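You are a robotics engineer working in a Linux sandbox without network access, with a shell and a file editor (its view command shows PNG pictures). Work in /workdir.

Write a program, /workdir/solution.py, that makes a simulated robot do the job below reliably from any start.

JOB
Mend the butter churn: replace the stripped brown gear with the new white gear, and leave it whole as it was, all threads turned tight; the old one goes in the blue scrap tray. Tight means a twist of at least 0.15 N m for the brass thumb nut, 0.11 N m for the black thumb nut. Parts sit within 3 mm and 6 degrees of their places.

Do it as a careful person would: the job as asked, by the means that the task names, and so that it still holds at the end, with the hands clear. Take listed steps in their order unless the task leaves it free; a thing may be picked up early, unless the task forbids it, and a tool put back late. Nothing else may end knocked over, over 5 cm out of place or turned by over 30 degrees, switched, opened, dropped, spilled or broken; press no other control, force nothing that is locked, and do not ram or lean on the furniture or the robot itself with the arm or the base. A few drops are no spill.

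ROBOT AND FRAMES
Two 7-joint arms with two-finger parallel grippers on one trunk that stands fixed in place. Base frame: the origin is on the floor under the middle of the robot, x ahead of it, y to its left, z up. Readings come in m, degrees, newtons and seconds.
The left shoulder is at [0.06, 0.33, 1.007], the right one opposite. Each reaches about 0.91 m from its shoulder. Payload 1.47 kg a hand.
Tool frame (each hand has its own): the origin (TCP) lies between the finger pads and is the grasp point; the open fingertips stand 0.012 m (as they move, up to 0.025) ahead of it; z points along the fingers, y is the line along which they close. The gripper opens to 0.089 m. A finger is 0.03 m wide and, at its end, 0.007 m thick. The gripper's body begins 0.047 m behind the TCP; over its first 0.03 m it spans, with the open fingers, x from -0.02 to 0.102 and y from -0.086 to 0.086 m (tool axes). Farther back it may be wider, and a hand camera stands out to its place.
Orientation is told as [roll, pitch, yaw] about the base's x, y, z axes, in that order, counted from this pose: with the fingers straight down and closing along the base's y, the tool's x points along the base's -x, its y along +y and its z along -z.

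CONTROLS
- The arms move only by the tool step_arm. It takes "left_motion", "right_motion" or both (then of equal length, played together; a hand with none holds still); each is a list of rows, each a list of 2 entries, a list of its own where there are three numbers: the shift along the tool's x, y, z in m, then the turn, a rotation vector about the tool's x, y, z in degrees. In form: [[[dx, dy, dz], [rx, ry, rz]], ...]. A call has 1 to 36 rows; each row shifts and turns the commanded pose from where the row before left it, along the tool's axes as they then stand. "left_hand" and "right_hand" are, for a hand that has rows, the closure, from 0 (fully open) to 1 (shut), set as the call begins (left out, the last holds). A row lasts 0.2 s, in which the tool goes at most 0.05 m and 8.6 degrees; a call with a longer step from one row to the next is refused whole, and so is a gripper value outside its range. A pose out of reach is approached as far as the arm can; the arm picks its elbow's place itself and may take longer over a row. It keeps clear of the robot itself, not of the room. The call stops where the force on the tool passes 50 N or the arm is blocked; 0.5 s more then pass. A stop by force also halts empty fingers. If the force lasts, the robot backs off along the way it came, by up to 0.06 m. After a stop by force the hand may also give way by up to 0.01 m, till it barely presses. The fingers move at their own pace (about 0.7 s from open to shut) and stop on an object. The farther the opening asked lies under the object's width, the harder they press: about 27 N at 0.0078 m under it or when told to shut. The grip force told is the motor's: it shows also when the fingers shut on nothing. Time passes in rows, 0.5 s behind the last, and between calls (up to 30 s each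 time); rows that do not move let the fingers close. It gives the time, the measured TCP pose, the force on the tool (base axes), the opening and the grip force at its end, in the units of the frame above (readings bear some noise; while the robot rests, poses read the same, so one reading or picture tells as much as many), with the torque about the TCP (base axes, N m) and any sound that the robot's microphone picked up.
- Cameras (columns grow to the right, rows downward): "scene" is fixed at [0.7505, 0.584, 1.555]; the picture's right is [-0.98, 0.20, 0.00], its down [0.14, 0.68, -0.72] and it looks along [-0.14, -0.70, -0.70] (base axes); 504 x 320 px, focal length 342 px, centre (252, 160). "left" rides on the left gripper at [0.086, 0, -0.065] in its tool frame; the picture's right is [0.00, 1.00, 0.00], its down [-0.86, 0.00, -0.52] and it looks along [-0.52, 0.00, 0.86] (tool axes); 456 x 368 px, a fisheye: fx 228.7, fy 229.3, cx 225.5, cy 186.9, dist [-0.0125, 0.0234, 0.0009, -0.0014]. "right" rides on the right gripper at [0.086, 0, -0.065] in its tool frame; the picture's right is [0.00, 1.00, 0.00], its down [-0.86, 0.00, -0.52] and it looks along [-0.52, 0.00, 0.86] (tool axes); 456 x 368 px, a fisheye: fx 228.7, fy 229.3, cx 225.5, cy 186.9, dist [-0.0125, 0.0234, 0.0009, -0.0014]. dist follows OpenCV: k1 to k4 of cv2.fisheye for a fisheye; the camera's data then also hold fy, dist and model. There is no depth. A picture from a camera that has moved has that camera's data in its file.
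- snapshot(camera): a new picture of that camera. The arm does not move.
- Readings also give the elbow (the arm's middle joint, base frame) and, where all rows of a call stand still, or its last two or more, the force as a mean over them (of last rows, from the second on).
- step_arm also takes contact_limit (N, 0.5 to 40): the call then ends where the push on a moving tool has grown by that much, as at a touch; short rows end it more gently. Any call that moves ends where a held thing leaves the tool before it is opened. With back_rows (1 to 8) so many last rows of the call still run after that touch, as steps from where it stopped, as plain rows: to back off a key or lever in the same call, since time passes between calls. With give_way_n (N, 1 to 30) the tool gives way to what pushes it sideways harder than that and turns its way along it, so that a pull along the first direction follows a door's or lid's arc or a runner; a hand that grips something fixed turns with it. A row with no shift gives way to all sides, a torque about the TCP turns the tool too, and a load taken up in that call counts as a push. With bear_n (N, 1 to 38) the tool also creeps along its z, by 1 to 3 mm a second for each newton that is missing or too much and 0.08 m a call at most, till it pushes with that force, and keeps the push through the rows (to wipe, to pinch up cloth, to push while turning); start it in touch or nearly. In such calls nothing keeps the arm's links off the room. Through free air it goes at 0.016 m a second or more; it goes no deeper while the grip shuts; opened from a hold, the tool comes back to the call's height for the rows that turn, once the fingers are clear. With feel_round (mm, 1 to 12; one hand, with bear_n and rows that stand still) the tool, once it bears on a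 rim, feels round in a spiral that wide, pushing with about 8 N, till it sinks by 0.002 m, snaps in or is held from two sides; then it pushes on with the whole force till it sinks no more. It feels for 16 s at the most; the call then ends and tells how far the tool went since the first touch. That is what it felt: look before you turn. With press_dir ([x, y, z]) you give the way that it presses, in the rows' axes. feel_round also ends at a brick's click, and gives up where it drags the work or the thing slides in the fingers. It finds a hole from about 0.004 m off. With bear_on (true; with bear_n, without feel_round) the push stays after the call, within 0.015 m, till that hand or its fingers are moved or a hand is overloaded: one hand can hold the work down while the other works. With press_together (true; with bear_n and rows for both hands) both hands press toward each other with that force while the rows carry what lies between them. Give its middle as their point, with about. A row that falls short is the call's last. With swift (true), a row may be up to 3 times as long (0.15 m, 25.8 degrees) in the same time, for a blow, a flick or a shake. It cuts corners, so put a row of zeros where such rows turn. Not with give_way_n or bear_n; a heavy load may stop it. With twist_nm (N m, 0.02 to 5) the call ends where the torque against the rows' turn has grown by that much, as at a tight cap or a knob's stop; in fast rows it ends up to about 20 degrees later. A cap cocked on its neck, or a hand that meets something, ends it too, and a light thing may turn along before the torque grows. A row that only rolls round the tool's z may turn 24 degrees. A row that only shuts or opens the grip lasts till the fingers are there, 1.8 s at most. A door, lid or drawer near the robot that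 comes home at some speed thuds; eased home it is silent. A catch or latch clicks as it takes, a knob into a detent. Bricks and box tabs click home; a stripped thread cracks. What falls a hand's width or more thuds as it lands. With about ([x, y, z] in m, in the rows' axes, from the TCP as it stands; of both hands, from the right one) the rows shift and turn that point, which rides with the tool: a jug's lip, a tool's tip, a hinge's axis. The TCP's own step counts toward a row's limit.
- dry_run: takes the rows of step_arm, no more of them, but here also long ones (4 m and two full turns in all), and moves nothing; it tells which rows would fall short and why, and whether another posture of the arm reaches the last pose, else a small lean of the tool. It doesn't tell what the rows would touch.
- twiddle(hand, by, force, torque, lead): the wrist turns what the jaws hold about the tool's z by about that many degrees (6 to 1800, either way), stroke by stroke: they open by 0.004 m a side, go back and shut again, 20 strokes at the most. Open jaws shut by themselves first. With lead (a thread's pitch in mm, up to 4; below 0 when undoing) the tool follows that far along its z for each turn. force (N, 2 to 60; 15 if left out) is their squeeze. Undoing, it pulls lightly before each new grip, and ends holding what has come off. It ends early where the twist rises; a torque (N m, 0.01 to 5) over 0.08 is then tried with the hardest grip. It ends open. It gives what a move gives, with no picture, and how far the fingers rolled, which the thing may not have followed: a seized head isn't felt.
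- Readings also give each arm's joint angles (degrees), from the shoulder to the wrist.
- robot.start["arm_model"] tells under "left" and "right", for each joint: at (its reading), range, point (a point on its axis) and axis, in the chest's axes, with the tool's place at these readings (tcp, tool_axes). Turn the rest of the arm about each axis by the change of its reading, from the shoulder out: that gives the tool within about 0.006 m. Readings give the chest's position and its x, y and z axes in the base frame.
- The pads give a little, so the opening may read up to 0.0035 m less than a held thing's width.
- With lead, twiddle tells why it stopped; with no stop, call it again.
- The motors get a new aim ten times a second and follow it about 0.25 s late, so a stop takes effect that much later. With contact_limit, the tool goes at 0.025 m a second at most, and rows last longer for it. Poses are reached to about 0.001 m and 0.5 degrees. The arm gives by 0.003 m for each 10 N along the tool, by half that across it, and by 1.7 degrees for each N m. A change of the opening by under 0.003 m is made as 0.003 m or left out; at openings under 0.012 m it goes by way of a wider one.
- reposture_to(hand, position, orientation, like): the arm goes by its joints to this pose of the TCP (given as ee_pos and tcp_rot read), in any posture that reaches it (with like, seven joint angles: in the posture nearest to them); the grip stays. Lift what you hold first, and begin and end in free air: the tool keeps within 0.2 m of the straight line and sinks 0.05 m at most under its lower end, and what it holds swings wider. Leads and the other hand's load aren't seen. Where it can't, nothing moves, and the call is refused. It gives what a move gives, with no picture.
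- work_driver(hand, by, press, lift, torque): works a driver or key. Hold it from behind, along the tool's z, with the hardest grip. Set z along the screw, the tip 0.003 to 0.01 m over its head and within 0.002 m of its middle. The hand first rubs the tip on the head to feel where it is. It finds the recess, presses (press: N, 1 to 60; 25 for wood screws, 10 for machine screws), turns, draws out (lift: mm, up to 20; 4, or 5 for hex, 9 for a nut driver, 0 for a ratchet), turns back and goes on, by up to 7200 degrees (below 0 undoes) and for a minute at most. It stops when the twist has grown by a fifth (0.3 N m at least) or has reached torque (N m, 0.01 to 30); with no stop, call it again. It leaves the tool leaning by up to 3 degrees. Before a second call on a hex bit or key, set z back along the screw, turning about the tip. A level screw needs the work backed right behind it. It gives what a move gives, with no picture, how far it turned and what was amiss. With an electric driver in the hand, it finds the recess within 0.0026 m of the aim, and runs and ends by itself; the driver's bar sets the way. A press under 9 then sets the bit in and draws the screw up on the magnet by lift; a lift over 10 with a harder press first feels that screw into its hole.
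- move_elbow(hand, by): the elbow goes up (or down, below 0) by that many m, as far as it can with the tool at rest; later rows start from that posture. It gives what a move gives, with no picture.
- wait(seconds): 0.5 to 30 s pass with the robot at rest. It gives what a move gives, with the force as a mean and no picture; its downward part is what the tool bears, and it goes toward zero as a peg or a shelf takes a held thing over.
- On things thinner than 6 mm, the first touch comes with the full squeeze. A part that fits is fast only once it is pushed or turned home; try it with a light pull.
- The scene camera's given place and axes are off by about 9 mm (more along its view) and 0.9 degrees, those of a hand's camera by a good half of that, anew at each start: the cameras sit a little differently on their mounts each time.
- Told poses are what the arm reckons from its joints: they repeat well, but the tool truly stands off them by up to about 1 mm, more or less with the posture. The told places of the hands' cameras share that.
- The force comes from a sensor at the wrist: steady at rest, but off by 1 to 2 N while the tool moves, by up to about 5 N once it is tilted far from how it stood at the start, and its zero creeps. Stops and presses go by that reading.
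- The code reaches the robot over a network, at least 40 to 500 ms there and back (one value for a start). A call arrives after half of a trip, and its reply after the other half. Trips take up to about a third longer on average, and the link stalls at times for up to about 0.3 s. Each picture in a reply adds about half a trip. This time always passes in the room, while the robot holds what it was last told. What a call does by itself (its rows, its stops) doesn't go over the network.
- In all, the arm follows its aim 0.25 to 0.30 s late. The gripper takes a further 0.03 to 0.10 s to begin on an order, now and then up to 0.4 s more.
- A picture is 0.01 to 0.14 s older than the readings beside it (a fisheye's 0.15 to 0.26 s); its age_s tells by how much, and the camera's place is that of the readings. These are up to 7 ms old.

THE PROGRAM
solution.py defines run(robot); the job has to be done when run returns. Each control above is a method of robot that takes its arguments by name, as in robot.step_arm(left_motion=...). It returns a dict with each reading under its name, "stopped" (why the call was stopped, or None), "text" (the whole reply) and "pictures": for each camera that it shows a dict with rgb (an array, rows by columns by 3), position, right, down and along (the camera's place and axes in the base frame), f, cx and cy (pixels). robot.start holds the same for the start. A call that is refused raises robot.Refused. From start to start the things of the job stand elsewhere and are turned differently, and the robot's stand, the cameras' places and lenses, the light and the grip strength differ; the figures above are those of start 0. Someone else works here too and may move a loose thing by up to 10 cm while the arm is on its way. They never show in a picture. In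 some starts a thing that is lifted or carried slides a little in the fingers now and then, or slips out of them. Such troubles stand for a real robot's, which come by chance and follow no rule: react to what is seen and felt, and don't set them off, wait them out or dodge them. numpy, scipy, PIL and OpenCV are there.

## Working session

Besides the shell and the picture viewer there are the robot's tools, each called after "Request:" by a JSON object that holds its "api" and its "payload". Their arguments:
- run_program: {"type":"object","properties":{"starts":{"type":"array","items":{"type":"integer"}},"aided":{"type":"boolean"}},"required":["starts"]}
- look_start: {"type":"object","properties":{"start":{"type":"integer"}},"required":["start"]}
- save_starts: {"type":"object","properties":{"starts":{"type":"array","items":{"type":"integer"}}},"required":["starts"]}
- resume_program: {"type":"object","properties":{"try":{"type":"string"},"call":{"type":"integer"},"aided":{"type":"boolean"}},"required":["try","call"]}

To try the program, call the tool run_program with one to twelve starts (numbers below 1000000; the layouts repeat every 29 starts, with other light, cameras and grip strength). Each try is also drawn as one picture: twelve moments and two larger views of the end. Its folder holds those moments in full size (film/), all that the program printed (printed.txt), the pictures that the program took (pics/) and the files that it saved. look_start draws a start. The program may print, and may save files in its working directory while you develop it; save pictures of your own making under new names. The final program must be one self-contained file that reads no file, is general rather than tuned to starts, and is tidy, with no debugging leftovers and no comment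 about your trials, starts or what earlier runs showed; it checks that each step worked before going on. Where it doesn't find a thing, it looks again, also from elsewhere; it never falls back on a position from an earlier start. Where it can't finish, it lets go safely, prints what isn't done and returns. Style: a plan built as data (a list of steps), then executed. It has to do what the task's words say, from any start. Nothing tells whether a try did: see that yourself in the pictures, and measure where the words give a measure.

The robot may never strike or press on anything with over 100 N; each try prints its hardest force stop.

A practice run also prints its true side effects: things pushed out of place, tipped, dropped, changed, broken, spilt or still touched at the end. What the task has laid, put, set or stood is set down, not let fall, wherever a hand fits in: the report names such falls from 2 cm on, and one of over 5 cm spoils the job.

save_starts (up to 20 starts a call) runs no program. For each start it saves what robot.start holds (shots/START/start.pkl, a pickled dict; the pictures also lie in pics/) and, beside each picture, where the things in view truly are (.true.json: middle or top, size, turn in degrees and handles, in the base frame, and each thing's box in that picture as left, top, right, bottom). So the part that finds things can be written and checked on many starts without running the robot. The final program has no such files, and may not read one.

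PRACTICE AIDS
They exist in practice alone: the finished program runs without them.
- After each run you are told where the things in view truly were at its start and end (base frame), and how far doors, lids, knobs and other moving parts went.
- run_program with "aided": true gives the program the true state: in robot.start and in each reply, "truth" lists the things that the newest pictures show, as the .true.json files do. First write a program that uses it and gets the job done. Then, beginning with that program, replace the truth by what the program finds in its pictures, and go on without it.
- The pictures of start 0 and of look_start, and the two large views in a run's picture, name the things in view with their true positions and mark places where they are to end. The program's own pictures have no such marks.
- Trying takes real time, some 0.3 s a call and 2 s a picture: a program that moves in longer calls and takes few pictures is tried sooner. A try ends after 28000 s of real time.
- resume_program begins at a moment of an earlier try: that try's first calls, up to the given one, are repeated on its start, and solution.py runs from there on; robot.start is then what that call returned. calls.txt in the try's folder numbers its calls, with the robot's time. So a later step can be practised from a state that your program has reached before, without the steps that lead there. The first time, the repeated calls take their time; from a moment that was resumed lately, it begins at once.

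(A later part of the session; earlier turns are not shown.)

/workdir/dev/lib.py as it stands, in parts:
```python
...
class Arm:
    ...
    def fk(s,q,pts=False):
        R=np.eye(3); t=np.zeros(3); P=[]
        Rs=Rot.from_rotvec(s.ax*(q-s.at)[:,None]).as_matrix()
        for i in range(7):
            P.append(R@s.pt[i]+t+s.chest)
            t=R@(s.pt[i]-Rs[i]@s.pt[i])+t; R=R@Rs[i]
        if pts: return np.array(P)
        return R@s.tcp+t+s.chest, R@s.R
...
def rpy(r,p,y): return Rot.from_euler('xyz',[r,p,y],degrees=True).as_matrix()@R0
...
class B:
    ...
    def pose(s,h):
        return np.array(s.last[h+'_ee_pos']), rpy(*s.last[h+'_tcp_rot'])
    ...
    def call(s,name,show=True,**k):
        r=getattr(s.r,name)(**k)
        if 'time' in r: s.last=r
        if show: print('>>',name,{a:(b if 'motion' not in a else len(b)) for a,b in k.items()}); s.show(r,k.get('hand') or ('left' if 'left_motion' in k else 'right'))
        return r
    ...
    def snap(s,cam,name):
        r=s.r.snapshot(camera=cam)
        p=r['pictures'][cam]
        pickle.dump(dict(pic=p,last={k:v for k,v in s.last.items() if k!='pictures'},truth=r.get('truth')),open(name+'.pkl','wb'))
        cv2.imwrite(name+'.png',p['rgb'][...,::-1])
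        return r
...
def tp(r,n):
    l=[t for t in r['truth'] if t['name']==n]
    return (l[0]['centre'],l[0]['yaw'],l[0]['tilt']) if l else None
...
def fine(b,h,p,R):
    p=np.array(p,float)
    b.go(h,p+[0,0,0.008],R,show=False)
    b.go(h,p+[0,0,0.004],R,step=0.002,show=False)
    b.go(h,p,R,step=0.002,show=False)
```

Request:
{"api": "resume_program", "payload": {"try": "runs/012_start0", "call": 142, "aided": true}}

```text
start 0: the program ran to its end; ended at 778 s after 66 calls; force stops 0; side effects: churn cover nut is still touched; picture: runs/013_start0/film.png
truly, at the start (base frame, m): butter churn middle [0.626, -0.189, 0.855], turned -106.0 degrees; new white gear middle [0.843, 0.022, 0.77], turned 73.0 degrees; gear cover middle [0.615, -0.227, 0.917], turned -106.0 degrees; churn crank middle [0.6, -0.281, 0.963], turned -106.0 degrees; brass thumb nut middle [0.626, -0.19, 0.929], turned -106.0 degrees; black thumb nut middle [0.609, -0.251, 0.969], turned -106.0 degrees; stripped brown gear middle [0.609, -0.251, 0.93], turned -106.0 degrees; churn scrap top [0.619, 0.16, 0.744], turned -95.0 degrees; blue scrap tray middle [0.619, 0.16, 0.751], turned -95.0 degrees
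truly, at the end (base frame, m): butter churn middle [0.626, -0.188, 0.855], turned -106.0 degrees; new white gear middle [0.843, 0.022, 0.77], turned 73.0 degrees; gear cover middle [0.615, -0.226, 0.917], turned -106.0 degrees; churn crank middle [0.701, -0.419, 0.762], turned -106.0 degrees; brass thumb nut middle [0.606, -0.197, 0.93], turned 138.0 degrees; black thumb nut middle [0.6, -0.4, 0.748], turned -16.0 degrees; stripped brown gear middle [0.608, -0.25, 0.93], turned -83.0 degrees; churn scrap top [0.619, 0.16, 0.744], turned -95.0 degrees; blue scrap tray middle [0.619, 0.16, 0.751], turned -95.0 degrees; butter churn leaflet middle [1.032, -0.273, 0.873], turned -110.0 degrees
| tq: [0.05 -0.03 0.14] | w: 0.058 | gf: 26.8
       [([0.617, -0.227, 0.917], -106.0, 0)] ([0.626, -0.188, 0.855], -106.0, 0)
       [([0.616, -0.229, 0.983], -104.0, 0)] ([0.626, -0.188, 0.855], -106.0, 0)
>> step_arm {'right_motion': 24, 'contact_limit': 10}
   time: 677.9 | p: [0.6164 -0.2274 0.9347] | r: [0.2 -0.1 -104.0] | force: [-0.1 2.4 3.3] | tq: [-0.16 0.02 -0.01] | w: 0.058 | gf: 27.3
       [([0.616, -0.228, 0.917], -104.0, 0)] ([0.626, -0.188, 0.855], -106.0, 0)
       [([0.615, -0.227, 0.983], -106.0, 0)] ([0.626, -0.188, 0.855], -106.0, 0)
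>> step_arm {'right_motion': 24, 'contact_limit': 10}
   time: 690.5 | p: [0.6159 -0.2266 0.9348] | r: [0.2 0.0 -105.7] | force: [0.2 -0.4 3.0] | tq: [-0.03 0.06 0.05] | w: 0.058 | gf: 27.1
       [([0.616, -0.227, 0.917], -106.0, 0)] ([0.626, -0.188, 0.855], -106.0, 0)
[ 0.6166 -0.2081  0.9725]
>> step_arm {'right_motion': 17, 'contact_limit': 5}
   time: 731.0 | p: [0.6164 -0.2081 0.9513] | r: [0.8 -0.1 47.4] | force: [0.2 -0.3 0.0] | tq: [0.03 -0.02 0.01] | w: 0.0239 | gf: 27.1 | stopped in row 15 (right hand): touch
       [([0.616, -0.208, 0.93], 136.0, 1)] ([0.626, -0.188, 0.855], -106.0, 0)
[ 0.6139 -0.2059  0.9628]
>> step_arm {'right_motion': 12, 'contact_limit': 5}
   time: 742.7 | p: [0.6138 -0.2057 0.9514] | r: [0.7 -0.2 47.9] | force: [-0.2 -0.2 0.0] | tq: [0.05 -0.02 0.01] | w: 0.0239 | gf: 26.9 | stopped in row 9 (right hand): touch
       [([0.614, -0.206, 0.93], 137.0, 1)] ([0.626, -0.188, 0.855], -106.0, 0)
[ 0.6114 -0.2037  0.9635]
>> step_arm {'right_motion': 12, 'contact_limit': 5}
   time: 754.3 | p: [0.6116 -0.2038 0.9514] | r: [1.1 0.1 48.4] | force: [0.1 -0.1 0.5] | tq: [-0.01 -0.02 0.0] | w: 0.0239 | gf: 26.9 | stopped in row 9 (right hand): touch
       [([0.611, -0.204, 0.93], 137.0, 1)] ([0.626, -0.188, 0.855], -106.0, 0)
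[ 0.6089 -0.2003  0.9648]
>> step_arm {'right_motion': 13, 'contact_limit': 5}
   time: 766.0 | p: [0.6081 -0.1998 0.9513] | r: [0.7 -0.1 49.4] | force: [-0.3 -0.1 0.1] | tq: [0.01 -0.05 0.01] | w: 0.0239 | gf: 27.3 | stopped in row 11 (right hand): touch
       [([0.608, -0.2, 0.93], 138.0, 1)] ([0.626, -0.188, 0.855], -106.0, 0)
[ 0.6066 -0.1974  0.9647]
>> step_arm {'right_motion': 13, 'contact_limit': 5}
   time: 777.7 | p: [0.6064 -0.1971 0.9511] | r: [0.7 -0.2 49.9] | force: [0.1 -0.2 0.0] | tq: [0.03 -0.02 0.01] | w: 0.0239 | gf: 26.9 | stopped in row 10 (right hand): touch
       [([0.606, -0.197, 0.93], 138.0, 1)] ([0.626, -0.188, 0.855], -106.0, 0)
```

```bash
cd /workdir; cat runs/013_start0/printed.txt | head -12 | cut -c1-250; tail -1 runs/013_start0/calls.txt
```

```text
       [([0.617, -0.227, 0.982], -106.0, 0)] ([0.626, -0.188, 0.855], -106.0, 0)
>> step_arm {'right_motion': 23, 'contact_limit': 10}
   time: 665.5 | p: [0.6169 -0.2265 0.9346] | r: [0.2 -0.2 -105.5] | force: [-5.1 -0.8 6.3] | tq: [0.05 -0.03 0.14] | w: 0.058 | gf: 26.8
       [([0.617, -0.227, 0.917], -106.0, 0)] ([0.626, -0.188, 0.855], -106.0, 0)
       [([0.616, -0.229, 0.983], -104.0, 0)] ([0.626, -0.188, 0.855], -106.0, 0)
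>> step_arm {'right_motion': 24, 'contact_limit': 10}
   time: 677.9 | p: [0.6164 -0.2274 0.9347] | r: [0.2 -0.1 -104.0] | force: [-0.1 2.4 3.3] | tq: [-0.16 0.02 -0.01] | w: 0.058 | gf: 27.3
       [([0.616, -0.228, 0.917], -104.0, 0)] ([0.626, -0.188, 0.855], -106.0, 0)
       [([0.615, -0.227, 0.983], -106.0, 0)] ([0.626, -0.188, 0.855], -106.0, 0)
>> step_arm {'right_motion': 24, 'contact_limit': 10}
   time: 690.5 | p: [0.6159 -0.2266 0.9348] | r: [0.2 0.0 -105.7] | force: [0.2 -0.4 3.0] | tq: [-0.03 0.06 0.05] | w: 0.058 | gf: 27.1
       [([0.616, -0.227, 0.917], -106.0, 0)] ([0.626, -0.188, 0.855], -106.0, 0)
208 778.0 s snapshot
```

```bash
cd /workdir && cp dev/lib.py solution.py; cat >> solution.py <<'EOF'
def run(robot):
    b=B(robot); h='right'
    R=rpy(0,0,-16)
    def go(p,R=R,**k): return b.go(h,p,R,show='contact_limit' in k,**k)
    def grip(c): b.call('step_arm',False,right_motion=[Z],right_hand=c)
    def rep(*n):
        r=b.snap(h,'g%d'%b.n); b.n+=1; print('      ',[tp(r,k) for k in n],tp(r,'butter churn'))
    def up(z):
        p,R=b.pose(h); b.go(h,[p[0],p[1],z],R,step=0.01,show=False)
    print(b.pose(h))
    go([0.626,-0.19,1.0],R); 
    for dx,dy in [(0.007,0),(0.003,0),(0,0.002),(0.001,0),(0,0)]:
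        fine(b,h,[0.6262+dx,-0.1895+dy,0.965],R); p,R1=b.pose(h); print(p)
        go([p[0],p[1],0.94],R1,step=0.002,contact_limit=5); rep('brass thumb nut')
        if dx or dy: up(0.97)
    for i in range(2):
        b.call('step_arm',right_motion=[[[0,0,0],[0,0,20]]]*7,bear_n=5,twist_nm=0.08); rep('brass thumb nut')
    p,R=b.pose(h)
    go(p+[0,0,0.002],R,step=0.0005,contact_limit=3); rep('brass thumb nut')
EOF
```

```text
(no output)
```

Request:
{"api": "resume_program", "payload": {"try": "runs/013_start0", "call": 178, "aided": true}}

```text
start 0: the program ran to its end; ended at 760 s after 36 calls; force stops 0; side effects: churn cover nut is still touched; picture: runs/014_start0/film.png
truly, at the start (base frame, m): butter churn middle [0.626, -0.189, 0.855], turned -106.0 degrees; new white gear middle [0.843, 0.022, 0.77], turned 73.0 degrees; gear cover middle [0.615, -0.227, 0.917], turned -106.0 degrees; churn crank middle [0.6, -0.281, 0.963], turned -106.0 degrees; brass thumb nut middle [0.626, -0.19, 0.929], turned -106.0 degrees; black thumb nut middle [0.609, -0.251, 0.969], turned -106.0 degrees; stripped brown gear middle [0.609, -0.251, 0.93], turned -106.0 degrees; churn scrap top [0.619, 0.16, 0.744], turned -95.0 degrees; blue scrap tray middle [0.619, 0.16, 0.751], turned -95.0 degrees
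truly, at the end (base frame, m): butter churn middle [0.626, -0.188, 0.855], turned -106.0 degrees; new white gear middle [0.843, 0.022, 0.77], turned 73.0 degrees; gear cover middle [0.616, -0.226, 0.917], turned -106.0 degrees; churn crank middle [0.701, -0.419, 0.762], turned -106.0 degrees; brass thumb nut middle [0.626, -0.19, 0.934], turned 152.0 degrees; black thumb nut middle [0.6, -0.4, 0.748], turned -16.0 degrees; stripped brown gear middle [0.609, -0.25, 0.93], turned -83.0 degrees; churn scrap top [0.619, 0.16, 0.744], turned -95.0 degrees; blue scrap tray middle [0.619, 0.16, 0.751], turned -95.0 degrees; butter churn leaflet middle [1.032, -0.273, 0.873], turned -110.0 degrees
]
>> step_arm {'right_motion': 13, 'contact_limit': 5}
   time: 721.4 | p: [0.6337 -0.1892 0.9602] | r: [0.4 -0.1 -15.7] | force: [-0.1 -0.3 0.0] | tq: [0.0 -0.01 0.01] | w: 0.0239 | gf: 27.0 | stopped in row 6 (right hand): touch
       [([0.633, -0.189, 0.939], 73.0, 1)] ([0.626, -0.188, 0.855], -106.0, 0)
[ 0.6287 -0.1893  0.9651]
>> step_arm {'right_motion': 13, 'contact_limit': 5}
   time: 728.9 | p: [0.629 -0.1893 0.9602] | r: [-0.1 0.4 -15.7] | force: [0.0 -0.3 0.0] | tq: [0.02 0.01 0.02] | w: 0.0239 | gf: 26.9 | stopped in row 7 (right hand): touch
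       [([0.629, -0.189, 0.938], 73.0, 1)] ([0.626, -0.188, 0.855], -106.0, 0)
[ 0.6264 -0.1879  0.9654]
>> step_arm {'right_motion': 13, 'contact_limit': 5}
   time: 736.3 | p: [0.6269 -0.1877 0.9603] | r: [0.0 -0.4 -16.2] | force: [-0.1 -0.1 0.1] | tq: [0.01 -0.02 0.01] | w: 0.0239 | gf: 26.4 | stopped in row 6 (right hand): touch
       [([0.627, -0.187, 0.939], 72.0, 0)] ([0.626, -0.188, 0.855], -106.0, 0)
[ 0.6266 -0.1898  0.9649]
>> step_arm {'right_motion': 13, 'contact_limit': 5}
   time: 743.8 | p: [0.6264 -0.1899 0.9581] | r: [0.4 0.3 -15.7] | force: [-0.5 -0.5 -1.1] | tq: [0.04 0.0 0.02] | w: 0.0239 | gf: 26.6 | stopped in row 6 (right hand): touch
       [([0.626, -0.19, 0.937], 73.0, 1)] ([0.626, -0.188, 0.855], -106.0, 0)
[ 0.6258 -0.1894  0.9655]
>> step_arm {'right_motion': 13, 'contact_limit': 5}
   time: 751.1 | p: [0.6261 -0.19 0.956] | r: [-0.1 0.2 -16.2] | force: [-0.1 -0.7 0.0] | tq: [0.04 -0.01 -0.02] | w: 0.0239 | gf: 27.0 | stopped in row 6 (right hand): touch
       [([0.626, -0.19, 0.934], 73.0, 0)] ([0.626, -0.188, 0.855], -106.0, 0)
>> step_arm {'right_motion': 7, 'bear_n': 5, 'twist_nm': 0.08}
   time: 754.9 | p: [0.6258 -0.19 0.9557] | r: [-0.1 0.1 -156.4] | force: [-4.0 -2.3 5.2] | tq: [0.0 0.09 0.03] | w: 0.0239 | gf: 26.8
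       [([0.626, -0.19, 0.934], -68.0, 0)] ([0.626, -0.188, 0.855], -106.0, 0)
>> step_arm {'right_motion': 7, 'bear_n': 5, 'twist_nm': 0.08}
   time: 757.7 | p: [0.6262 -0.19 0.9554] | r: [0.0 -0.2 63.7] | force: [-2.8 -0.9 5.3] | tq: [0.02 0.06 0.03] | w: 0.0239 | gf: 27.0
       [([0.626, -0.19, 0.934], 152.0, 0)] ([0.626, -0.188, 0.855], -106.0, 0)
>> step_arm {'right_motion': 5, 'contact_limit': 3}
   time: 759.5 | p: [0.6262 -0.19 0.9554] | r: [0.0 -0.3 63.6] | force: [-0.1 -0.2 0.2] | tq: [0.06 -0.04 -0.02] | w: 0.0239 | gf: 26.6 | stopped in row 3 (right hand): touch
       [([0.626, -0.19, 0.934], 152.0, 0)] ([0.626, -0.188, 0.855], -106.0, 0)
```

```bash
cd /workdir; cat runs/014_start0/printed.txt | head -12 | cut -c1-250; tail -1 runs/014_start0/calls.txt
```

```text
(array([ 0.6015, -0.4687,  1.0302]), array([[ 0.27059674,  0.96269083, -0.00194358],
       [ 0.96267855, -0.2705812 ,  0.00598516],
       [ 0.00523596, -0.0034906 , -0.9999802 ]]))
[ 0.633  -0.1893  0.964 ]
>> step_arm {'right_motion': 13, 'contact_limit': 5}
   time: 721.4 | p: [0.6337 -0.1892 0.9602] | r: [0.4 -0.1 -15.7] | force: [-0.1 -0.3 0.0] | tq: [0.0 -0.01 0.01] | w: 0.0239 | gf: 27.0 | stopped in row 6 (right hand): touch
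       [([0.633, -0.189, 0.939], 73.0, 1)] ([0.626, -0.188, 0.855], -106.0, 0)
[ 0.6287 -0.1893  0.9651]
>> step_arm {'right_motion': 13, 'contact_limit': 5}
   time: 728.9 | p: [0.629 -0.1893 0.9602] | r: [-0.1 0.4 -15.7] | force: [0.0 -0.3 0.0] | tq: [0.02 0.01 0.02] | w: 0.0239 | gf: 26.9 | stopped in row 7 (right hand): touch
       [([0.629, -0.189, 0.938], 73.0, 1)] ([0.626, -0.188, 0.855], -106.0, 0)
[ 0.6264 -0.1879  0.9654]
214 759.8 s snapshot
```

```bash
cd /workdir && cp dev/lib.py solution.py; cat >> solution.py <<'EOF'
def run(robot):
    b=B(robot); h='right'
    def grip(c): b.call('step_arm',False,right_motion=[Z],right_hand=c)
    def rep(*n):
        r=b.snap(h,'g%d'%b.n); b.n+=1; print('      ',[tp(r,k) for k in n],tp(r,'butter churn'))
    def roll(a,dz=0,rate=24,show=False,**k):
        n=int(np.ceil(abs(a)/rate)); return b.call('step_arm',show,right_motion=[[[0,0,dz/n],[0,0,a/n]]]*n,**k)
    back=280
    for i in range(8):
        grip(0.62); roll(-back); grip(1)
        y0=b.last['right_tcp_rot'][2]
        r=roll(280,0.00078,20,True,twist_nm=0.07); rep('brass thumb nut')
        back=(y0-r['right_tcp_rot'][2])%360
        if r['stopped']: break
    grip(0.62); roll(-back); grip(1)
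    for k in range(16):
        r=roll(3,0,1,False)
        r=b.call('wait',False,seconds=0.5); print(r['right_tcp_rot'][2],r['right_ft_torque'],r['right_force'],r['text'].split('\n')[-1] if 'sound' in r['text'] else '')
        if k%4==3: rep('brass thumb nut')
EOF
```

```text
(no output)
```

Request:
{"api": "resume_program", "payload": {"try": "runs/014_start0", "call": 214, "aided": true}}

```text
start 0: the program ran to its end; ended at 887 s after 74 calls; force stops 0; side effects: churn cover is still touched; churn cover nut is still touched; picture: runs/015_start0/film.png
truly, at the start (base frame, m): butter churn middle [0.626, -0.189, 0.855], turned -106.0 degrees; new white gear middle [0.843, 0.022, 0.77], turned 73.0 degrees; gear cover middle [0.615, -0.227, 0.917], turned -106.0 degrees; churn crank middle [0.6, -0.281, 0.963], turned -106.0 degrees; brass thumb nut middle [0.626, -0.19, 0.929], turned -106.0 degrees; black thumb nut middle [0.609, -0.251, 0.969], turned -106.0 degrees; stripped brown gear middle [0.609, -0.251, 0.93], turned -106.0 degrees; churn scrap top [0.619, 0.16, 0.744], turned -95.0 degrees; blue scrap tray middle [0.619, 0.16, 0.751], turned -95.0 degrees
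truly, at the end (base frame, m): butter churn middle [0.626, -0.188, 0.855], turned -106.0 degrees; new white gear middle [0.843, 0.022, 0.77], turned 73.0 degrees; gear cover middle [0.614, -0.225, 0.917], turned -106.0 degrees; churn crank middle [0.701, -0.419, 0.762], turned -106.0 degrees; brass thumb nut middle [0.626, -0.189, 0.93], turned -180.0 degrees; black thumb nut middle [0.6, -0.4, 0.748], turned -16.0 degrees; stripped brown gear middle [0.608, -0.25, 0.93], turned -83.0 degrees; churn scrap top [0.619, 0.16, 0.744], turned -95.0 degrees; blue scrap tray middle [0.619, 0.16, 0.751], turned -95.0 degrees; butter churn leaflet middle [1.032, -0.273, 0.873], turned -110.0 degrees
-47.0, 0)] ([0.626, -0.188, 0.855], -106.0, 0)
>> step_arm {'right_motion': 14, 'twist_nm': 0.07}
   time: 793.6 | p: [0.6259 -0.1899 0.9514] | r: [0.0 0.0 64.1] | force: [-0.2 0.1 -0.3] | tq: [0.04 -0.03 -0.01] | w: 0.0237 | gf: 27.3
       [([0.626, -0.19, 0.932], 33.0, 0)] ([0.626, -0.188, 0.855], -106.0, 0)
>> step_arm {'right_motion': 14, 'twist_nm': 0.07}
   time: 804.5 | p: [0.626 -0.1903 0.9507] | r: [0.2 0.0 63.6] | force: [-2.4 -2.0 3.4] | tq: [-0.03 -0.11 0.03] | w: 0.0237 | gf: 26.9
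       [([0.626, -0.19, 0.931], 112.0, 0)] ([0.626, -0.188, 0.855], -106.0, 0)
>> step_arm {'right_motion': 14, 'twist_nm': 0.07}
   time: 816.2 | p: [0.6261 -0.1895 0.9491] | r: [0.1 -0.1 64.2] | force: [-0.1 -0.3 2.6] | tq: [0.1 -0.02 0.03] | w: 0.0239 | gf: 27.1
       [([0.626, -0.19, 0.931], -169.0, 0)] ([0.626, -0.188, 0.855], -106.0, 0)
>> step_arm {'right_motion': 14, 'twist_nm': 0.07}
   time: 828.2 | p: [0.626 -0.19 0.9478] | r: [0.0 -0.1 64.5] | force: [-0.3 -0.1 2.6] | tq: [0.05 0.0 0.04] | w: 0.0237 | gf: 26.8
       [([0.626, -0.19, 0.93], -88.0, 0)] ([0.626, -0.188, 0.855], -106.0, 0)
>> step_arm {'right_motion': 14, 'twist_nm': 0.07}
   time: 836.2 | p: [0.6262 -0.1904 0.9472] | r: [0.0 0.2 -60.7] | force: [0.2 -1.0 0.4] | tq: [0.02 -0.04 -0.01] | w: 0.0237 | gf: 27.2 | stopped in row 3 (right hand): the torque grew by the amount asked; the commanded pose is now the measured one
       [([0.626, -0.19, 0.93], -133.0, 0)] ([0.626, -0.188, 0.855], -106.0, 0)
-18.7 [-0.04, 0.0, 0.01] [2.7, 0.1, 0.8] 
-21.7 [-0.07, -0.05, 0.01] [2.8, -0.1, 0.9] 
-24.6 [-0.04, -0.01, 0.01] [3.2, 0.1, 0.7] 
-27.6 [-0.04, -0.01, 0.0] [3.1, 0.1, 0.9] 
       [([0.626, -0.189, 0.93], -144.0, 0)] ([0.626, -0.188, 0.855], -106.0, 0)
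-30.4 [-0.01, 0.03, -0.01] [3.1, -0.1, 1.2] 
-33.7 [0.05, -0.01, 0.01] [0.1, -0.6, 2.3] 
-36.5 [0.0, -0.01, 0.02] [0.1, -0.1, 2.3] 
-39.8 [-0.02, 0.02, 0.03] [0.4, -0.2, 2.1] 
       [([0.626, -0.189, 0.93], -156.0, 0)] ([0.626, -0.188, 0.855], -106.0, 0)
-42.5 [0.02, -0.02, 0.03] [0.1, -0.7, 2.3] 
-45.8 [-0.01, 0.0, 0.04] [0.3, -0.5, 2.2] 
-48.6 [0.0, 0.02, 0.04] [0.4, -0.1, 2.2] 
-51.8 [0.06, 0.02, 0.05] [0.4, -0.3, 2.3] 
       [([0.626, -0.189, 0.93], -168.0, 0)] ([0.626, -0.188, 0.855], -106.0, 0)
-54.5 [0.03, 0.0, 0.05] [0.3, -0.5, 2.1] 
-57.6 [0.03, -0.01, 0.04] [0.2, -0.6, 2.2] 
-60.6 [0.03, 0.0, 0.05] [0.1, -0.3, 2.4] 
-63.6 [0.06, 0.02, 0.05] [0.3, -0.2, 2.4] 
       [([0.626, -0.189, 0.93], -180.0, 0)] ([0.626, -0.188, 0.855], -106.0, 0)
```

```bash
cd /workdir; cat runs/015_start0/printed.txt | grep -v ">>"| head -12 | cut -c1-250; tail -1 runs/015_start0/calls.txt
```

```text
   time: 771.8 | p: [0.6263 -0.1898 0.9547] | r: [0.1 0.0 63.7] | force: [0.0 -0.1 2.6] | tq: [0.0 0.02 0.04] | w: 0.0237 | gf: 26.9
       [([0.626, -0.19, 0.933], -128.0, 0)] ([0.626, -0.188, 0.855], -106.0, 0)
   time: 783.8 | p: [0.6261 -0.1898 0.9532] | r: [0.2 -0.1 63.8] | force: [-0.7 -0.4 2.7] | tq: [0.01 -0.14 0.03] | w: 0.0237 | gf: 26.9
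       [([0.626, -0.19, 0.932], -47.0, 0)] ([0.626, -0.188, 0.855], -106.0, 0)
   time: 793.6 | p: [0.6259 -0.1899 0.9514] | r: [0.0 0.0 64.1] | force: [-0.2 0.1 -0.3] | tq: [0.04 -0.03 -0.01] | w: 0.0237 | gf: 27.3
       [([0.626, -0.19, 0.932], 33.0, 0)] ([0.626, -0.188, 0.855], -106.0, 0)
   time: 804.5 | p: [0.626 -0.1903 0.9507] | r: [0.2 0.0 63.6] | force: [-2.4 -2.0 3.4] | tq: [-0.03 -0.11 0.03] | w: 0.0237 | gf: 26.9
       [([0.626, -0.19, 0.931], 112.0, 0)] ([0.626, -0.188, 0.855], -106.0, 0)
   time: 816.2 | p: [0.6261 -0.1895 0.9491] | r: [0.1 -0.1 64.2] | force: [-0.1 -0.3 2.6] | tq: [0.1 -0.02 0.03] | w: 0.0239 | gf: 27.1
       [([0.626, -0.19, 0.931], -169.0, 0)] ([0.626, -0.188, 0.855], -106.0, 0)
   time: 828.2 | p: [0.626 -0.19 0.9478] | r: [0.0 -0.1 64.5] | force: [-0.3 -0.1 2.6] | tq: [0.05 0.0 0.04] | w: 0.0237 | gf: 26.8
       [([0.626, -0.19, 0.93], -88.0, 0)] ([0.626, -0.188, 0.855], -106.0, 0)
288 886.9 s snapshot
```

```bash
cd /workdir && cp dev/lib.py solution.py; cat >> solution.py <<'EOF'
def run(robot):
    b=B(robot); h='right'
    def grip(c): b.call('step_arm',False,right_motion=[Z],right_hand=c)
    def rep(*n):
        r=b.snap(h,'g%d'%b.n); b.n+=1; print('      ',[tp(r,k) for k in n],tp(r,'butter churn'))
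    def roll(a,dz=0,rate=24,show=False,**k):
        n=int(np.ceil(abs(a)/rate)); return b.call('step_arm',show,right_motion=[[[0,0,dz/n],[0,0,a/n]]]*n,**k)
    grip(0.62); b.call('step_arm',right_motion=[[[0,0,-0.0035],[0,0,0]]]); roll(-48); 
    b.call('wait',seconds=0.5);grip(1)
    for k in range(30):
        r=roll(8,0,2,False)
        t=r['text']
        r=b.call('wait',False,seconds=0.5); print(r['right_tcp_rot'][2],r['right_ft_torque'],r['right_force'],[l for l in (t+'\n'+r['text']).split('\n') if 'sound' in l or 'heard' in l])
        if k%3==2: rep('brass thumb nut')
    print(t)
EOF
```

```text
(no output)
```

Request:
{"api": "resume_program", "payload": {"try": "runs/015_start0", "call": 288, "aided": true}}

```text
start 0: the program ran to its end; ended at 988 s after 75 calls; force stops 0; side effects: churn cover nut is still touched; picture: runs/016_start0/film.png
truly, at the start (base frame, m): butter churn middle [0.626, -0.189, 0.855], turned -106.0 degrees; new white gear middle [0.843, 0.022, 0.77], turned 73.0 degrees; gear cover middle [0.615, -0.227, 0.917], turned -106.0 degrees; churn crank middle [0.6, -0.281, 0.963], turned -106.0 degrees; brass thumb nut middle [0.626, -0.19, 0.929], turned -106.0 degrees; black thumb nut middle [0.609, -0.251, 0.969], turned -106.0 degrees; stripped brown gear middle [0.609, -0.251, 0.93], turned -106.0 degrees; churn scrap top [0.619, 0.16, 0.744], turned -95.0 degrees; blue scrap tray middle [0.619, 0.16, 0.751], turned -95.0 degrees
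truly, at the end (base frame, m): butter churn middle [0.626, -0.188, 0.855], turned -106.0 degrees; new white gear middle [0.843, 0.022, 0.77], turned 73.0 degrees; gear cover middle [0.615, -0.225, 0.917], turned -107.0 degrees; churn crank middle [0.701, -0.419, 0.762], turned -106.0 degrees; brass thumb nut middle [0.626, -0.19, 0.929], turned 59.0 degrees; black thumb nut middle [0.6, -0.4, 0.748], turned -16.0 degrees; stripped brown gear middle [0.608, -0.25, 0.93], turned -83.0 degrees; churn scrap top [0.619, 0.16, 0.744], turned -95.0 degrees; blue scrap tray middle [0.619, 0.16, 0.751], turned -95.0 degrees; butter churn leaflet middle [1.032, -0.273, 0.873], turned -110.0 degrees
7 [0.04, 0.01, 0.0] [0.1, -0.5, -0.3] []
-79.5 [0.02, -0.01, 0.01] [0.0, 0.0, -0.3] []
-87.6 [0.04, 0.0, 0.0] [0.0, -0.3, -0.3] []
       [([0.626, -0.189, 0.93], 109.0, 0)] ([0.626, -0.188, 0.855], -106.0, 0)
-95.7 [0.0, 0.0, 0.0] [0.0, -0.1, -0.5] []
-103.5 [0.03, -0.01, 0.0] [0.0, -0.3, -0.3] []
-111.5 [0.01, -0.01, 0.01] [-0.1, 0.1, -0.4] []
       [([0.626, -0.189, 0.93], 85.0, 0)] ([0.626, -0.188, 0.855], -106.0, 0)
-119.7 [-0.05, -0.07, 0.08] [0.0, -0.4, -0.3] []
-127.6 [0.06, -0.02, 0.14] [-0.7, -0.1, -0.1] []
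-135.6 [0.01, -0.04, -0.02] [0.2, 0.2, -0.2] []
       [([0.626, -0.189, 0.929], 67.0, 0)] ([0.626, -0.188, 0.855], -106.0, 0)
-143.5 [0.04, -0.03, 0.02] [0.5, -0.2, -0.4] []
-151.2 [0.04, -0.01, 0.11] [-0.2, -0.2, -0.5] []
-159.2 [0.1, 0.01, 0.11] [-0.9, -0.3, -0.2] []
       [([0.626, -0.189, 0.929], 62.0, 0)] ([0.626, -0.188, 0.855], -106.0, 0)
-167.5 [0.04, 0.01, 0.12] [0.2, 0.0, -0.2] []
-175.6 [-0.09, 0.01, 0.1] [0.2, 0.3, -3.6] []
176.6 [0.06, 0.02, 0.1] [0.7, -0.1, -1.2] []
       [([0.626, -0.19, 0.929], 61.0, 0)] ([0.626, -0.188, 0.855], -106.0, 0)
168.7 [-0.03, -0.03, 0.17] [-0.3, 0.0, -1.2] []
160.4 [-0.05, 0.05, 0.17] [0.0, -0.4, -0.9] []
152.7 [-0.01, 0.02, 0.2] [-0.1, -0.1, -1.2] []
       [([0.626, -0.19, 0.929], 60.0, 0)] ([0.626, -0.188, 0.855], -106.0, 0)
144.5 [0.04, 0.04, -0.01] [0.1, -0.2, -0.8] []
136.5 [-0.04, -0.03, 0.04] [0.2, -0.5, -0.3] []
128.8 [-0.06, 0.0, 0.15] [-0.2, -0.5, 2.4] []
       [([0.626, -0.19, 0.929], 59.0, 0)] ([0.626, -0.188, 0.855], -106.0, 0)
120.4 [0.03, 0.01, 0.14] [0.2, 0.3, -0.1] []
112.7 [-0.03, 0.03, 0.12] [-0.3, 0.5, -0.2] []
104.6 [0.02, -0.02, 0.08] [0.7, -0.9, -0.4] []
       [([0.626, -0.19, 0.929], 59.0, 0)] ([0.626, -0.188, 0.855], -106.0, 0)
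time: 986.6
left_ee_pos: [0.3832, 0.0814, 1.1072]
left_tcp_rot: [0.1, 0.0, 0.0]
left_force: [-0.5, 0.0, 0.5]
left_ft_torque: [0.0, -0.08, 0.0]
left_gripper_width: 0.0888
left_grip_force: 0.0
left_joint angles: [44.1, -13.3, -5.5, 107.8, -1.3, 85.4, -141.2]
left_elbow: [0.0521, 0.3452, 1.3042]
right_ee_pos: [0.6262, -0.1904, 0.9504]
right_tcp_rot: [-0.1, -0.2, 104.6]
right_force: [0.0, -0.3, -0.2]
right_ft_torque: [-0.03, 0.04, 0.13]
right_gripper_width: 0.0237
right_grip_force: 27.1
right_joint angles: [19.2, 22.7, -6.6, 90.1, 3.0, 67.4, 87.3]
right_elbow: [0.2141, -0.283, 1.2569]
right joints allow a turn about the tool's z of: [90.0, -290.0]
chest position: [-0.0001, -0.0, 1.007]
chest axes: [[1.0, 0.0, 0.0], [0.0, 1.0, 0.0], [0.0, 0.0, 1.0]]
```

```bash
cd /workdir; cat runs/016_start0/printed.txt | grep -v ">>"| head -26 | cut -c1-250; tail -1 runs/016_start0/calls.txt
```

```text
   time: 889.3 | p: [0.626 -0.1903 0.9498] | r: [0.0 0.0 -63.7] | force: [0.0 0.0 -0.4] | tq: [0.0 -0.01 0.01] | w: 0.034 | gf: 0.2
   time: 891.9 | p: [0.626 -0.1904 0.9501] | r: [0.0 -0.1 -15.9] | force: [0.2 -0.2 -0.4] | mean force: [0.09 -0.18 -0.38] | tq: [0.02 0.03 0.01] | w: 0.034 | gf: 0.0
-23.7 [0.0, 0.0, 0.0] [-0.1, 0.0, -0.4] []
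-31.5 [0.04, 0.01, 0.0] [0.1, -0.2, -0.3] []
-39.6 [0.01, -0.01, 0.0] [-0.1, -0.1, -0.4] []
       [([0.626, -0.189, 0.93], 157.0, 0)] ([0.626, -0.188, 0.855], -106.0, 0)
-47.6 [0.03, -0.01, 0.01] [-0.1, -0.3, -0.3] []
-55.5 [0.01, -0.02, 0.01] [-0.1, -0.2, -0.2] []
-63.8 [0.01, 0.0, -0.02] [0.0, 0.2, -0.2] []
       [([0.626, -0.189, 0.93], 132.0, 0)] ([0.626, -0.188, 0.855], -106.0, 0)
-71.7 [0.04, 0.01, 0.0] [0.1, -0.5, -0.3] []
-79.5 [0.02, -0.01, 0.01] [0.0, 0.0, -0.3] []
-87.6 [0.04, 0.0, 0.0] [0.0, -0.3, -0.3] []
       [([0.626, -0.189, 0.93], 109.0, 0)] ([0.626, -0.188, 0.855], -106.0, 0)
-95.7 [0.0, 0.0, 0.0] [0.0, -0.1, -0.5] []
-103.5 [0.03, -0.01, 0.0] [0.0, -0.3, -0.3] []
-111.5 [0.01, -0.01, 0.01] [-0.1, 0.1, -0.4] []
       [([0.626, -0.189, 0.93], 85.0, 0)] ([0.626, -0.188, 0.855], -106.0, 0)
-119.7 [-0.05, -0.07, 0.08] [0.0, -0.4, -0.3] []
-127.6 [0.06, -0.02, 0.14] [-0.7, -0.1, -0.1] []
-135.6 [0.01, -0.04, -0.02] [0.2, 0.2, -0.2] []
       [([0.626, -0.189, 0.929], 67.0, 0)] ([0.626, -0.188, 0.855], -106.0, 0)
-143.5 [0.04, -0.03, 0.02] [0.5, -0.2, -0.4] []
-151.2 [0.04, -0.01, 0.11] [-0.2, -0.2, -0.5] []
-159.2 [0.1, 0.01, 0.11] [-0.9, -0.3, -0.2] []
       [([0.626, -0.189, 0.929], 62.0, 0)] ([0.626, -0.188, 0.855], -106.0, 0)
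363 988.2 s snapshot
```

```bash
cd /workdir; cp dev/lib.py solution.py; cat >> solution.py <<'EOF'
def run(robot):
    b=B(robot); h='right'
    def grip(c): b.call('step_arm',False,right_motion=[Z],right_hand=c)
    def rep(*n):
        r=b.snap(h,'g%d'%b.n); b.n+=1; print('      ',[tp(r,k) for k in n],tp(r,'butter churn'))
    def roll(a,dz=0,rate=24,show=False,**k):
        n=int(np.ceil(abs(a)/rate)); return b.call('step_arm',show,right_motion=[[[0,0,dz/n],[0,0,a/n]]]*n,**k)
    grip(0.62); roll(-120)
    for tq in [0.12,0.15,0.18,0.21,0.25,0.3,0.4,0.6]:
        r=b.call('twiddle',hand=h,by=180,lead=1.0,torque=tq,force=30); rep('brass thumb nut')
    print([k for k in r.keys() if not k.startswith('left')])
EOF
```

```text
(no output)
```

Request:
{"api": "resume_program", "payload": {"try": "runs/016_start0", "call": 363, "aided": true}}

```text
start 0: the program ran to its end; ended at 1115 s after 18 calls; force stops 0; side effects: none; picture: runs/017_start0/film.png
truly, at the start (base frame, m): butter churn middle [0.626, -0.189, 0.855], turned -106.0 degrees; new white gear middle [0.843, 0.022, 0.77], turned 73.0 degrees; gear cover middle [0.615, -0.227, 0.917], turned -106.0 degrees; churn crank middle [0.6, -0.281, 0.963], turned -106.0 degrees; brass thumb nut middle [0.626, -0.19, 0.929], turned -106.0 degrees; black thumb nut middle [0.609, -0.251, 0.969], turned -106.0 degrees; stripped brown gear middle [0.609, -0.251, 0.93], turned -106.0 degrees; churn scrap top [0.619, 0.16, 0.744], turned -95.0 degrees; blue scrap tray middle [0.619, 0.16, 0.751], turned -95.0 degrees
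truly, at the end (base frame, m): butter churn middle [0.627, -0.189, 0.855], turned -108.0 degrees; new white gear middle [0.843, 0.022, 0.77], turned 73.0 degrees; gear cover middle [0.614, -0.225, 0.917], turned -109.0 degrees; churn crank middle [0.701, -0.419, 0.762], turned -106.0 degrees; brass thumb nut middle [0.627, -0.19, 0.929], turned 53.0 degrees; black thumb nut middle [0.6, -0.4, 0.748], turned -16.0 degrees; stripped brown gear middle [0.607, -0.249, 0.93], turned -85.0 degrees; churn scrap top [0.619, 0.16, 0.744], turned -95.0 degrees; blue scrap tray middle [0.619, 0.16, 0.751], turned -95.0 degrees; butter churn leaflet middle [1.032, -0.273, 0.873], turned -110.0 degrees
[0.0 -0.2 -0.4] | mean force: [-0.07 -0.17 -0.35] | tq: [0.02 0.0 0.01] | w: 0.0368 | gf: 0.1 | fingers rolled: 21.0 | strokes: 2 | stopped: the twist at the wrist rose to the torque asked for
       [([0.626, -0.19, 0.929], 58.0, 0)] ([0.626, -0.188, 0.855], -106.0, 0)
>> twiddle {'hand': 'right', 'by': 180, 'lead': 1.0, 'torque': 0.21, 'force': 30}
   time: 1041.8 | p: [0.6264 -0.1897 0.9499] | r: [-0.1 0.2 -158.8] | force: [0.1 -0.3 -0.2] | mean force: [-0.08 -0.25 -0.36] | tq: [0.06 0.02 0.01] | w: 0.0357 | gf: 0.0 | fingers rolled: 0.0 | strokes: 2 | stopped: the twist at the wrist rose to the torque asked for
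       [([0.626, -0.19, 0.929], 58.0, 0)] ([0.626, -0.188, 0.855], -106.0, 0)
>> twiddle {'hand': 'right', 'by': 180, 'lead': 1.0, 'torque': 0.25, 'force': 30}
   time: 1054.0 | p: [0.6265 -0.1897 0.95] | r: [-0.1 0.3 -161.3] | force: [0.0 -0.3 -0.5] | mean force: [-0.13 -0.13 -0.48] | tq: [0.05 0.01 0.0] | w: 0.0357 | gf: 0.2 | fingers rolled: 1.0 | strokes: 2 | stopped: the twist at the wrist rose to the torque asked for
       [([0.626, -0.19, 0.929], 58.0, 0)] ([0.626, -0.188, 0.855], -106.0, 0)
>> twiddle {'hand': 'right', 'by': 180, 'lead': 1.0, 'torque': 0.3, 'force': 30}
   time: 1074.2 | p: [0.626 -0.1904 0.9501] | r: [-0.2 0.3 -161.3] | force: [-0.1 -0.1 -0.5] | mean force: [-0.08 0.0 -0.44] | tq: [0.02 0.0 0.0] | w: 0.0357 | gf: 0.0 | fingers rolled: 180.0 | strokes: 3
       [([0.626, -0.189, 0.929], 57.0, 0)] ([0.626, -0.188, 0.855], -106.0, 0)
>> twiddle {'hand': 'right', 'by': 180, 'lead': 1.0, 'torque': 0.4, 'force': 30}
   time: 1094.7 | p: [0.6261 -0.1904 0.9497] | r: [-0.3 0.3 -161.1] | force: [0.0 0.0 -0.6] | mean force: [0.03 -0.1 -0.42] | tq: [-0.01 0.02 0.0] | w: 0.0357 | gf: 0.1 | fingers rolled: 180.0 | strokes: 3
       [([0.627, -0.19, 0.929], 54.0, 0)] ([0.627, -0.188, 0.855], -108.0, 0)
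>> twiddle {'hand': 'right', 'by': 180, 'lead': 1.0, 'torque': 0.6, 'force': 30}
   time: 1114.6 | p: [0.6262 -0.1899 0.95] | r: [-0.4 0.5 -161.2] | force: [-0.1 -0.3 -0.5] | mean force: [0.78 -0.43 -0.61] | tq: [0.04 0.0 0.01] | w: 0.0357 | gf: 0.0 | fingers rolled: 180.0 | strokes: 3
       [([0.627, -0.19, 0.929], 53.0, 0)] ([0.627, -0.189, 0.855], -108.0, 0)
['stopped', 'text', 'time', 'right_ee_pos', 'right_tcp_rot', 'right_force', 'right_mean force', 'right_ft_torque', 'right_gripper_width', 'right_grip_force', 'right_joint angles', 'right_elbow', 'chest position', 'chest axes', 'fingers rolled', 'strokes', 'truth', 'pictures']
```

```bash
cd /workdir; ls runs | tail -2; cat runs/017_start0/printed.txt | head -12 | cut -c1-400; tail -1 runs/017_start0/calls.txt
```

```text
016_start0
017_start0
>> twiddle {'hand': 'right', 'by': 180, 'lead': 1.0, 'torque': 0.12, 'force': 30}
   time: 1003.2 | p: [0.6261 -0.1897 0.9499] | r: [-0.2 0.2 -135.0] | force: [-0.1 -0.2 -0.2] | mean force: [-0.08 -0.27 -0.15] | tq: [0.04 -0.01 0.01] | w: 0.0361 | gf: 0.1 | fingers rolled: 0.0 | strokes: 2 | stopped: the twist at the wrist rose to the torque asked for
       [([0.626, -0.19, 0.929], 59.0, 0)] ([0.626, -0.188, 0.855], -106.0, 0)
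>> twiddle {'hand': 'right', 'by': 180, 'lead': 1.0, 'torque': 0.15, 'force': 30}
   time: 1015.2 | p: [0.6261 -0.1897 0.9499] | r: [-0.2 0.2 -135.5] | force: [0.0 -0.1 -0.3] | mean force: [-0.1 -0.22 -0.3] | tq: [0.01 0.0 0.01] | w: 0.0361 | gf: 0.2 | fingers rolled: 1.0 | strokes: 2 | stopped: the twist at the wrist rose to the torque asked for
       [([0.626, -0.19, 0.929], 59.0, 0)] ([0.626, -0.188, 0.855], -106.0, 0)
>> twiddle {'hand': 'right', 'by': 180, 'lead': 1.0, 'torque': 0.18, 'force': 30}
   time: 1029.5 | p: [0.6263 -0.1897 0.9499] | r: [-0.1 0.2 -159.0] | force: [0.0 -0.2 -0.4] | mean force: [-0.07 -0.17 -0.35] | tq: [0.02 0.0 0.01] | w: 0.0368 | gf: 0.1 | fingers rolled: 21.0 | strokes: 2 | stopped: the twist at the wrist rose to the torque asked for
       [([0.626, -0.19, 0.929], 58.0, 0)] ([0.626, -0.188, 0.855], -106.0, 0)
>> twiddle {'hand': 'right', 'by': 180, 'lead': 1.0, 'torque': 0.21, 'force': 30}
   time: 1041.8 | p: [0.6264 -0.1897 0.9499] | r: [-0.1 0.2 -158.8] | force: [0.1 -0.3 -0.2] | mean force: [-0.08 -0.25 -0.36] | tq: [0.06 0.02 0.01] | w: 0.0357 | gf: 0.0 | fingers rolled: 0.0 | strokes: 2 | stopped: the twist at the wrist rose to the torque asked for
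       [([0.626, -0.19, 0.929], 58.0, 0)] ([0.626, -0.188, 0.855], -106.0, 0)
381 1114.9 s snapshot
```

```bash
cd /workdir && cat > /tmp/t.py <<'EOF'
import sys,pickle; sys.path.insert(0,'dev')
from lib import *
def proj(p,P):
    d=P-p['position']; x,y,z=d@p['right'],d@p['down'],d@p['along']
    if 'dist' in p:
        r=np.hypot(x,y); th=np.arctan2(r,z); k=p['dist']; td=th*(1+k[0]*th**2+k[1]*th**4+k[2]*th**6+k[3]*th**8)
        return np.c_[p['cx']+p['f']*td*x/r,p['cy']+p['fy']*td*y/r],p['f']/np.linalg.norm(d,axis=1)
    return np.c_[p['cx']+p['f']*x/z,p['cy']+p['f']*y/z],p['f']/z
def spheres(A,q):
    P=A.fk(q,True); t,R=A.fk(q)
    R_=np.eye(3); ax=[]
    Rs=Rot.from_rotvec(A.ax*(q-A.at)[:,None]).as_matrix()
    for i in range(7): ax.append(R_@A.ax[i]); R_=R_@Rs[i]
    W=P[4]; f=ax[4]*np.sign(ax[4]@(W-P[3])); s=ax[5]
    S=[(W-f*d,0.045) for d in np.arange(0,0.35,0.05)]
    S+=[(t-R[:,2]*d,0.042) for d in np.arange(0.085,0.27,0.04)]
    S+=[(t+R@[0.086,0,-0.065],0.022),(t+R@[-0.045,0,-0.11],0.022),(t,0.004)]
    S+=[(W+s*0.05,0.01),(W+s*0.1,0.003)]
    return S
out=[]
def draw(pic,A,q,sc=3):
    im=cv2.resize(pic['rgb'][...,::-1],None,fx=sc,fy=sc,interpolation=cv2.INTER_CUBIC)
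    S=spheres(A,q); uv,k=proj(pic,np.array([s[0] for s in S]))
    for u,kk,s in zip(uv,k,S): cv2.circle(im,tuple(int(v) for v in (u+.5)*sc),int(kk*s[1]*sc),(0,0,255),1)
    c=uv[[0,7]].mean(0)*sc; im=cv2.copyMakeBorder(im,400,400,400,400,0)
    x,y=int(c[0])+400,int(c[1])+400
    out.append(im[y-270:y+270,x-300:x+300])
d0=pickle.load(open('shots/0/start.pkl','rb'))
for n in ['h0','h2']:
    d=pickle.load(open(f'runs/010_start0/{n}.pkl','rb'))
    draw(d['pic'],Arm(d0['arm_model']['right'],d0['chest position']),np.radians(d['last']['right_joint angles']),2)
for s,h in [(11,'left'),(11,'right'),(21,'right'),(21,'left'),(16,'right'),(5,'left'),(26,'right')]:
    d=pickle.load(open(f'shots/{s}/start.pkl','rb'))
    draw(d['pictures']['scene'],Arm(d['arm_model'][h],d['chest position']),np.radians(d[h+'_joint angles']))
cv2.imwrite('/tmp/m.png',np.vstack([np.hstack(out[i:i+3]) for i in (0,3,6)]))
EOF
python3 /tmp/t.py
```

```text
(no output)
```

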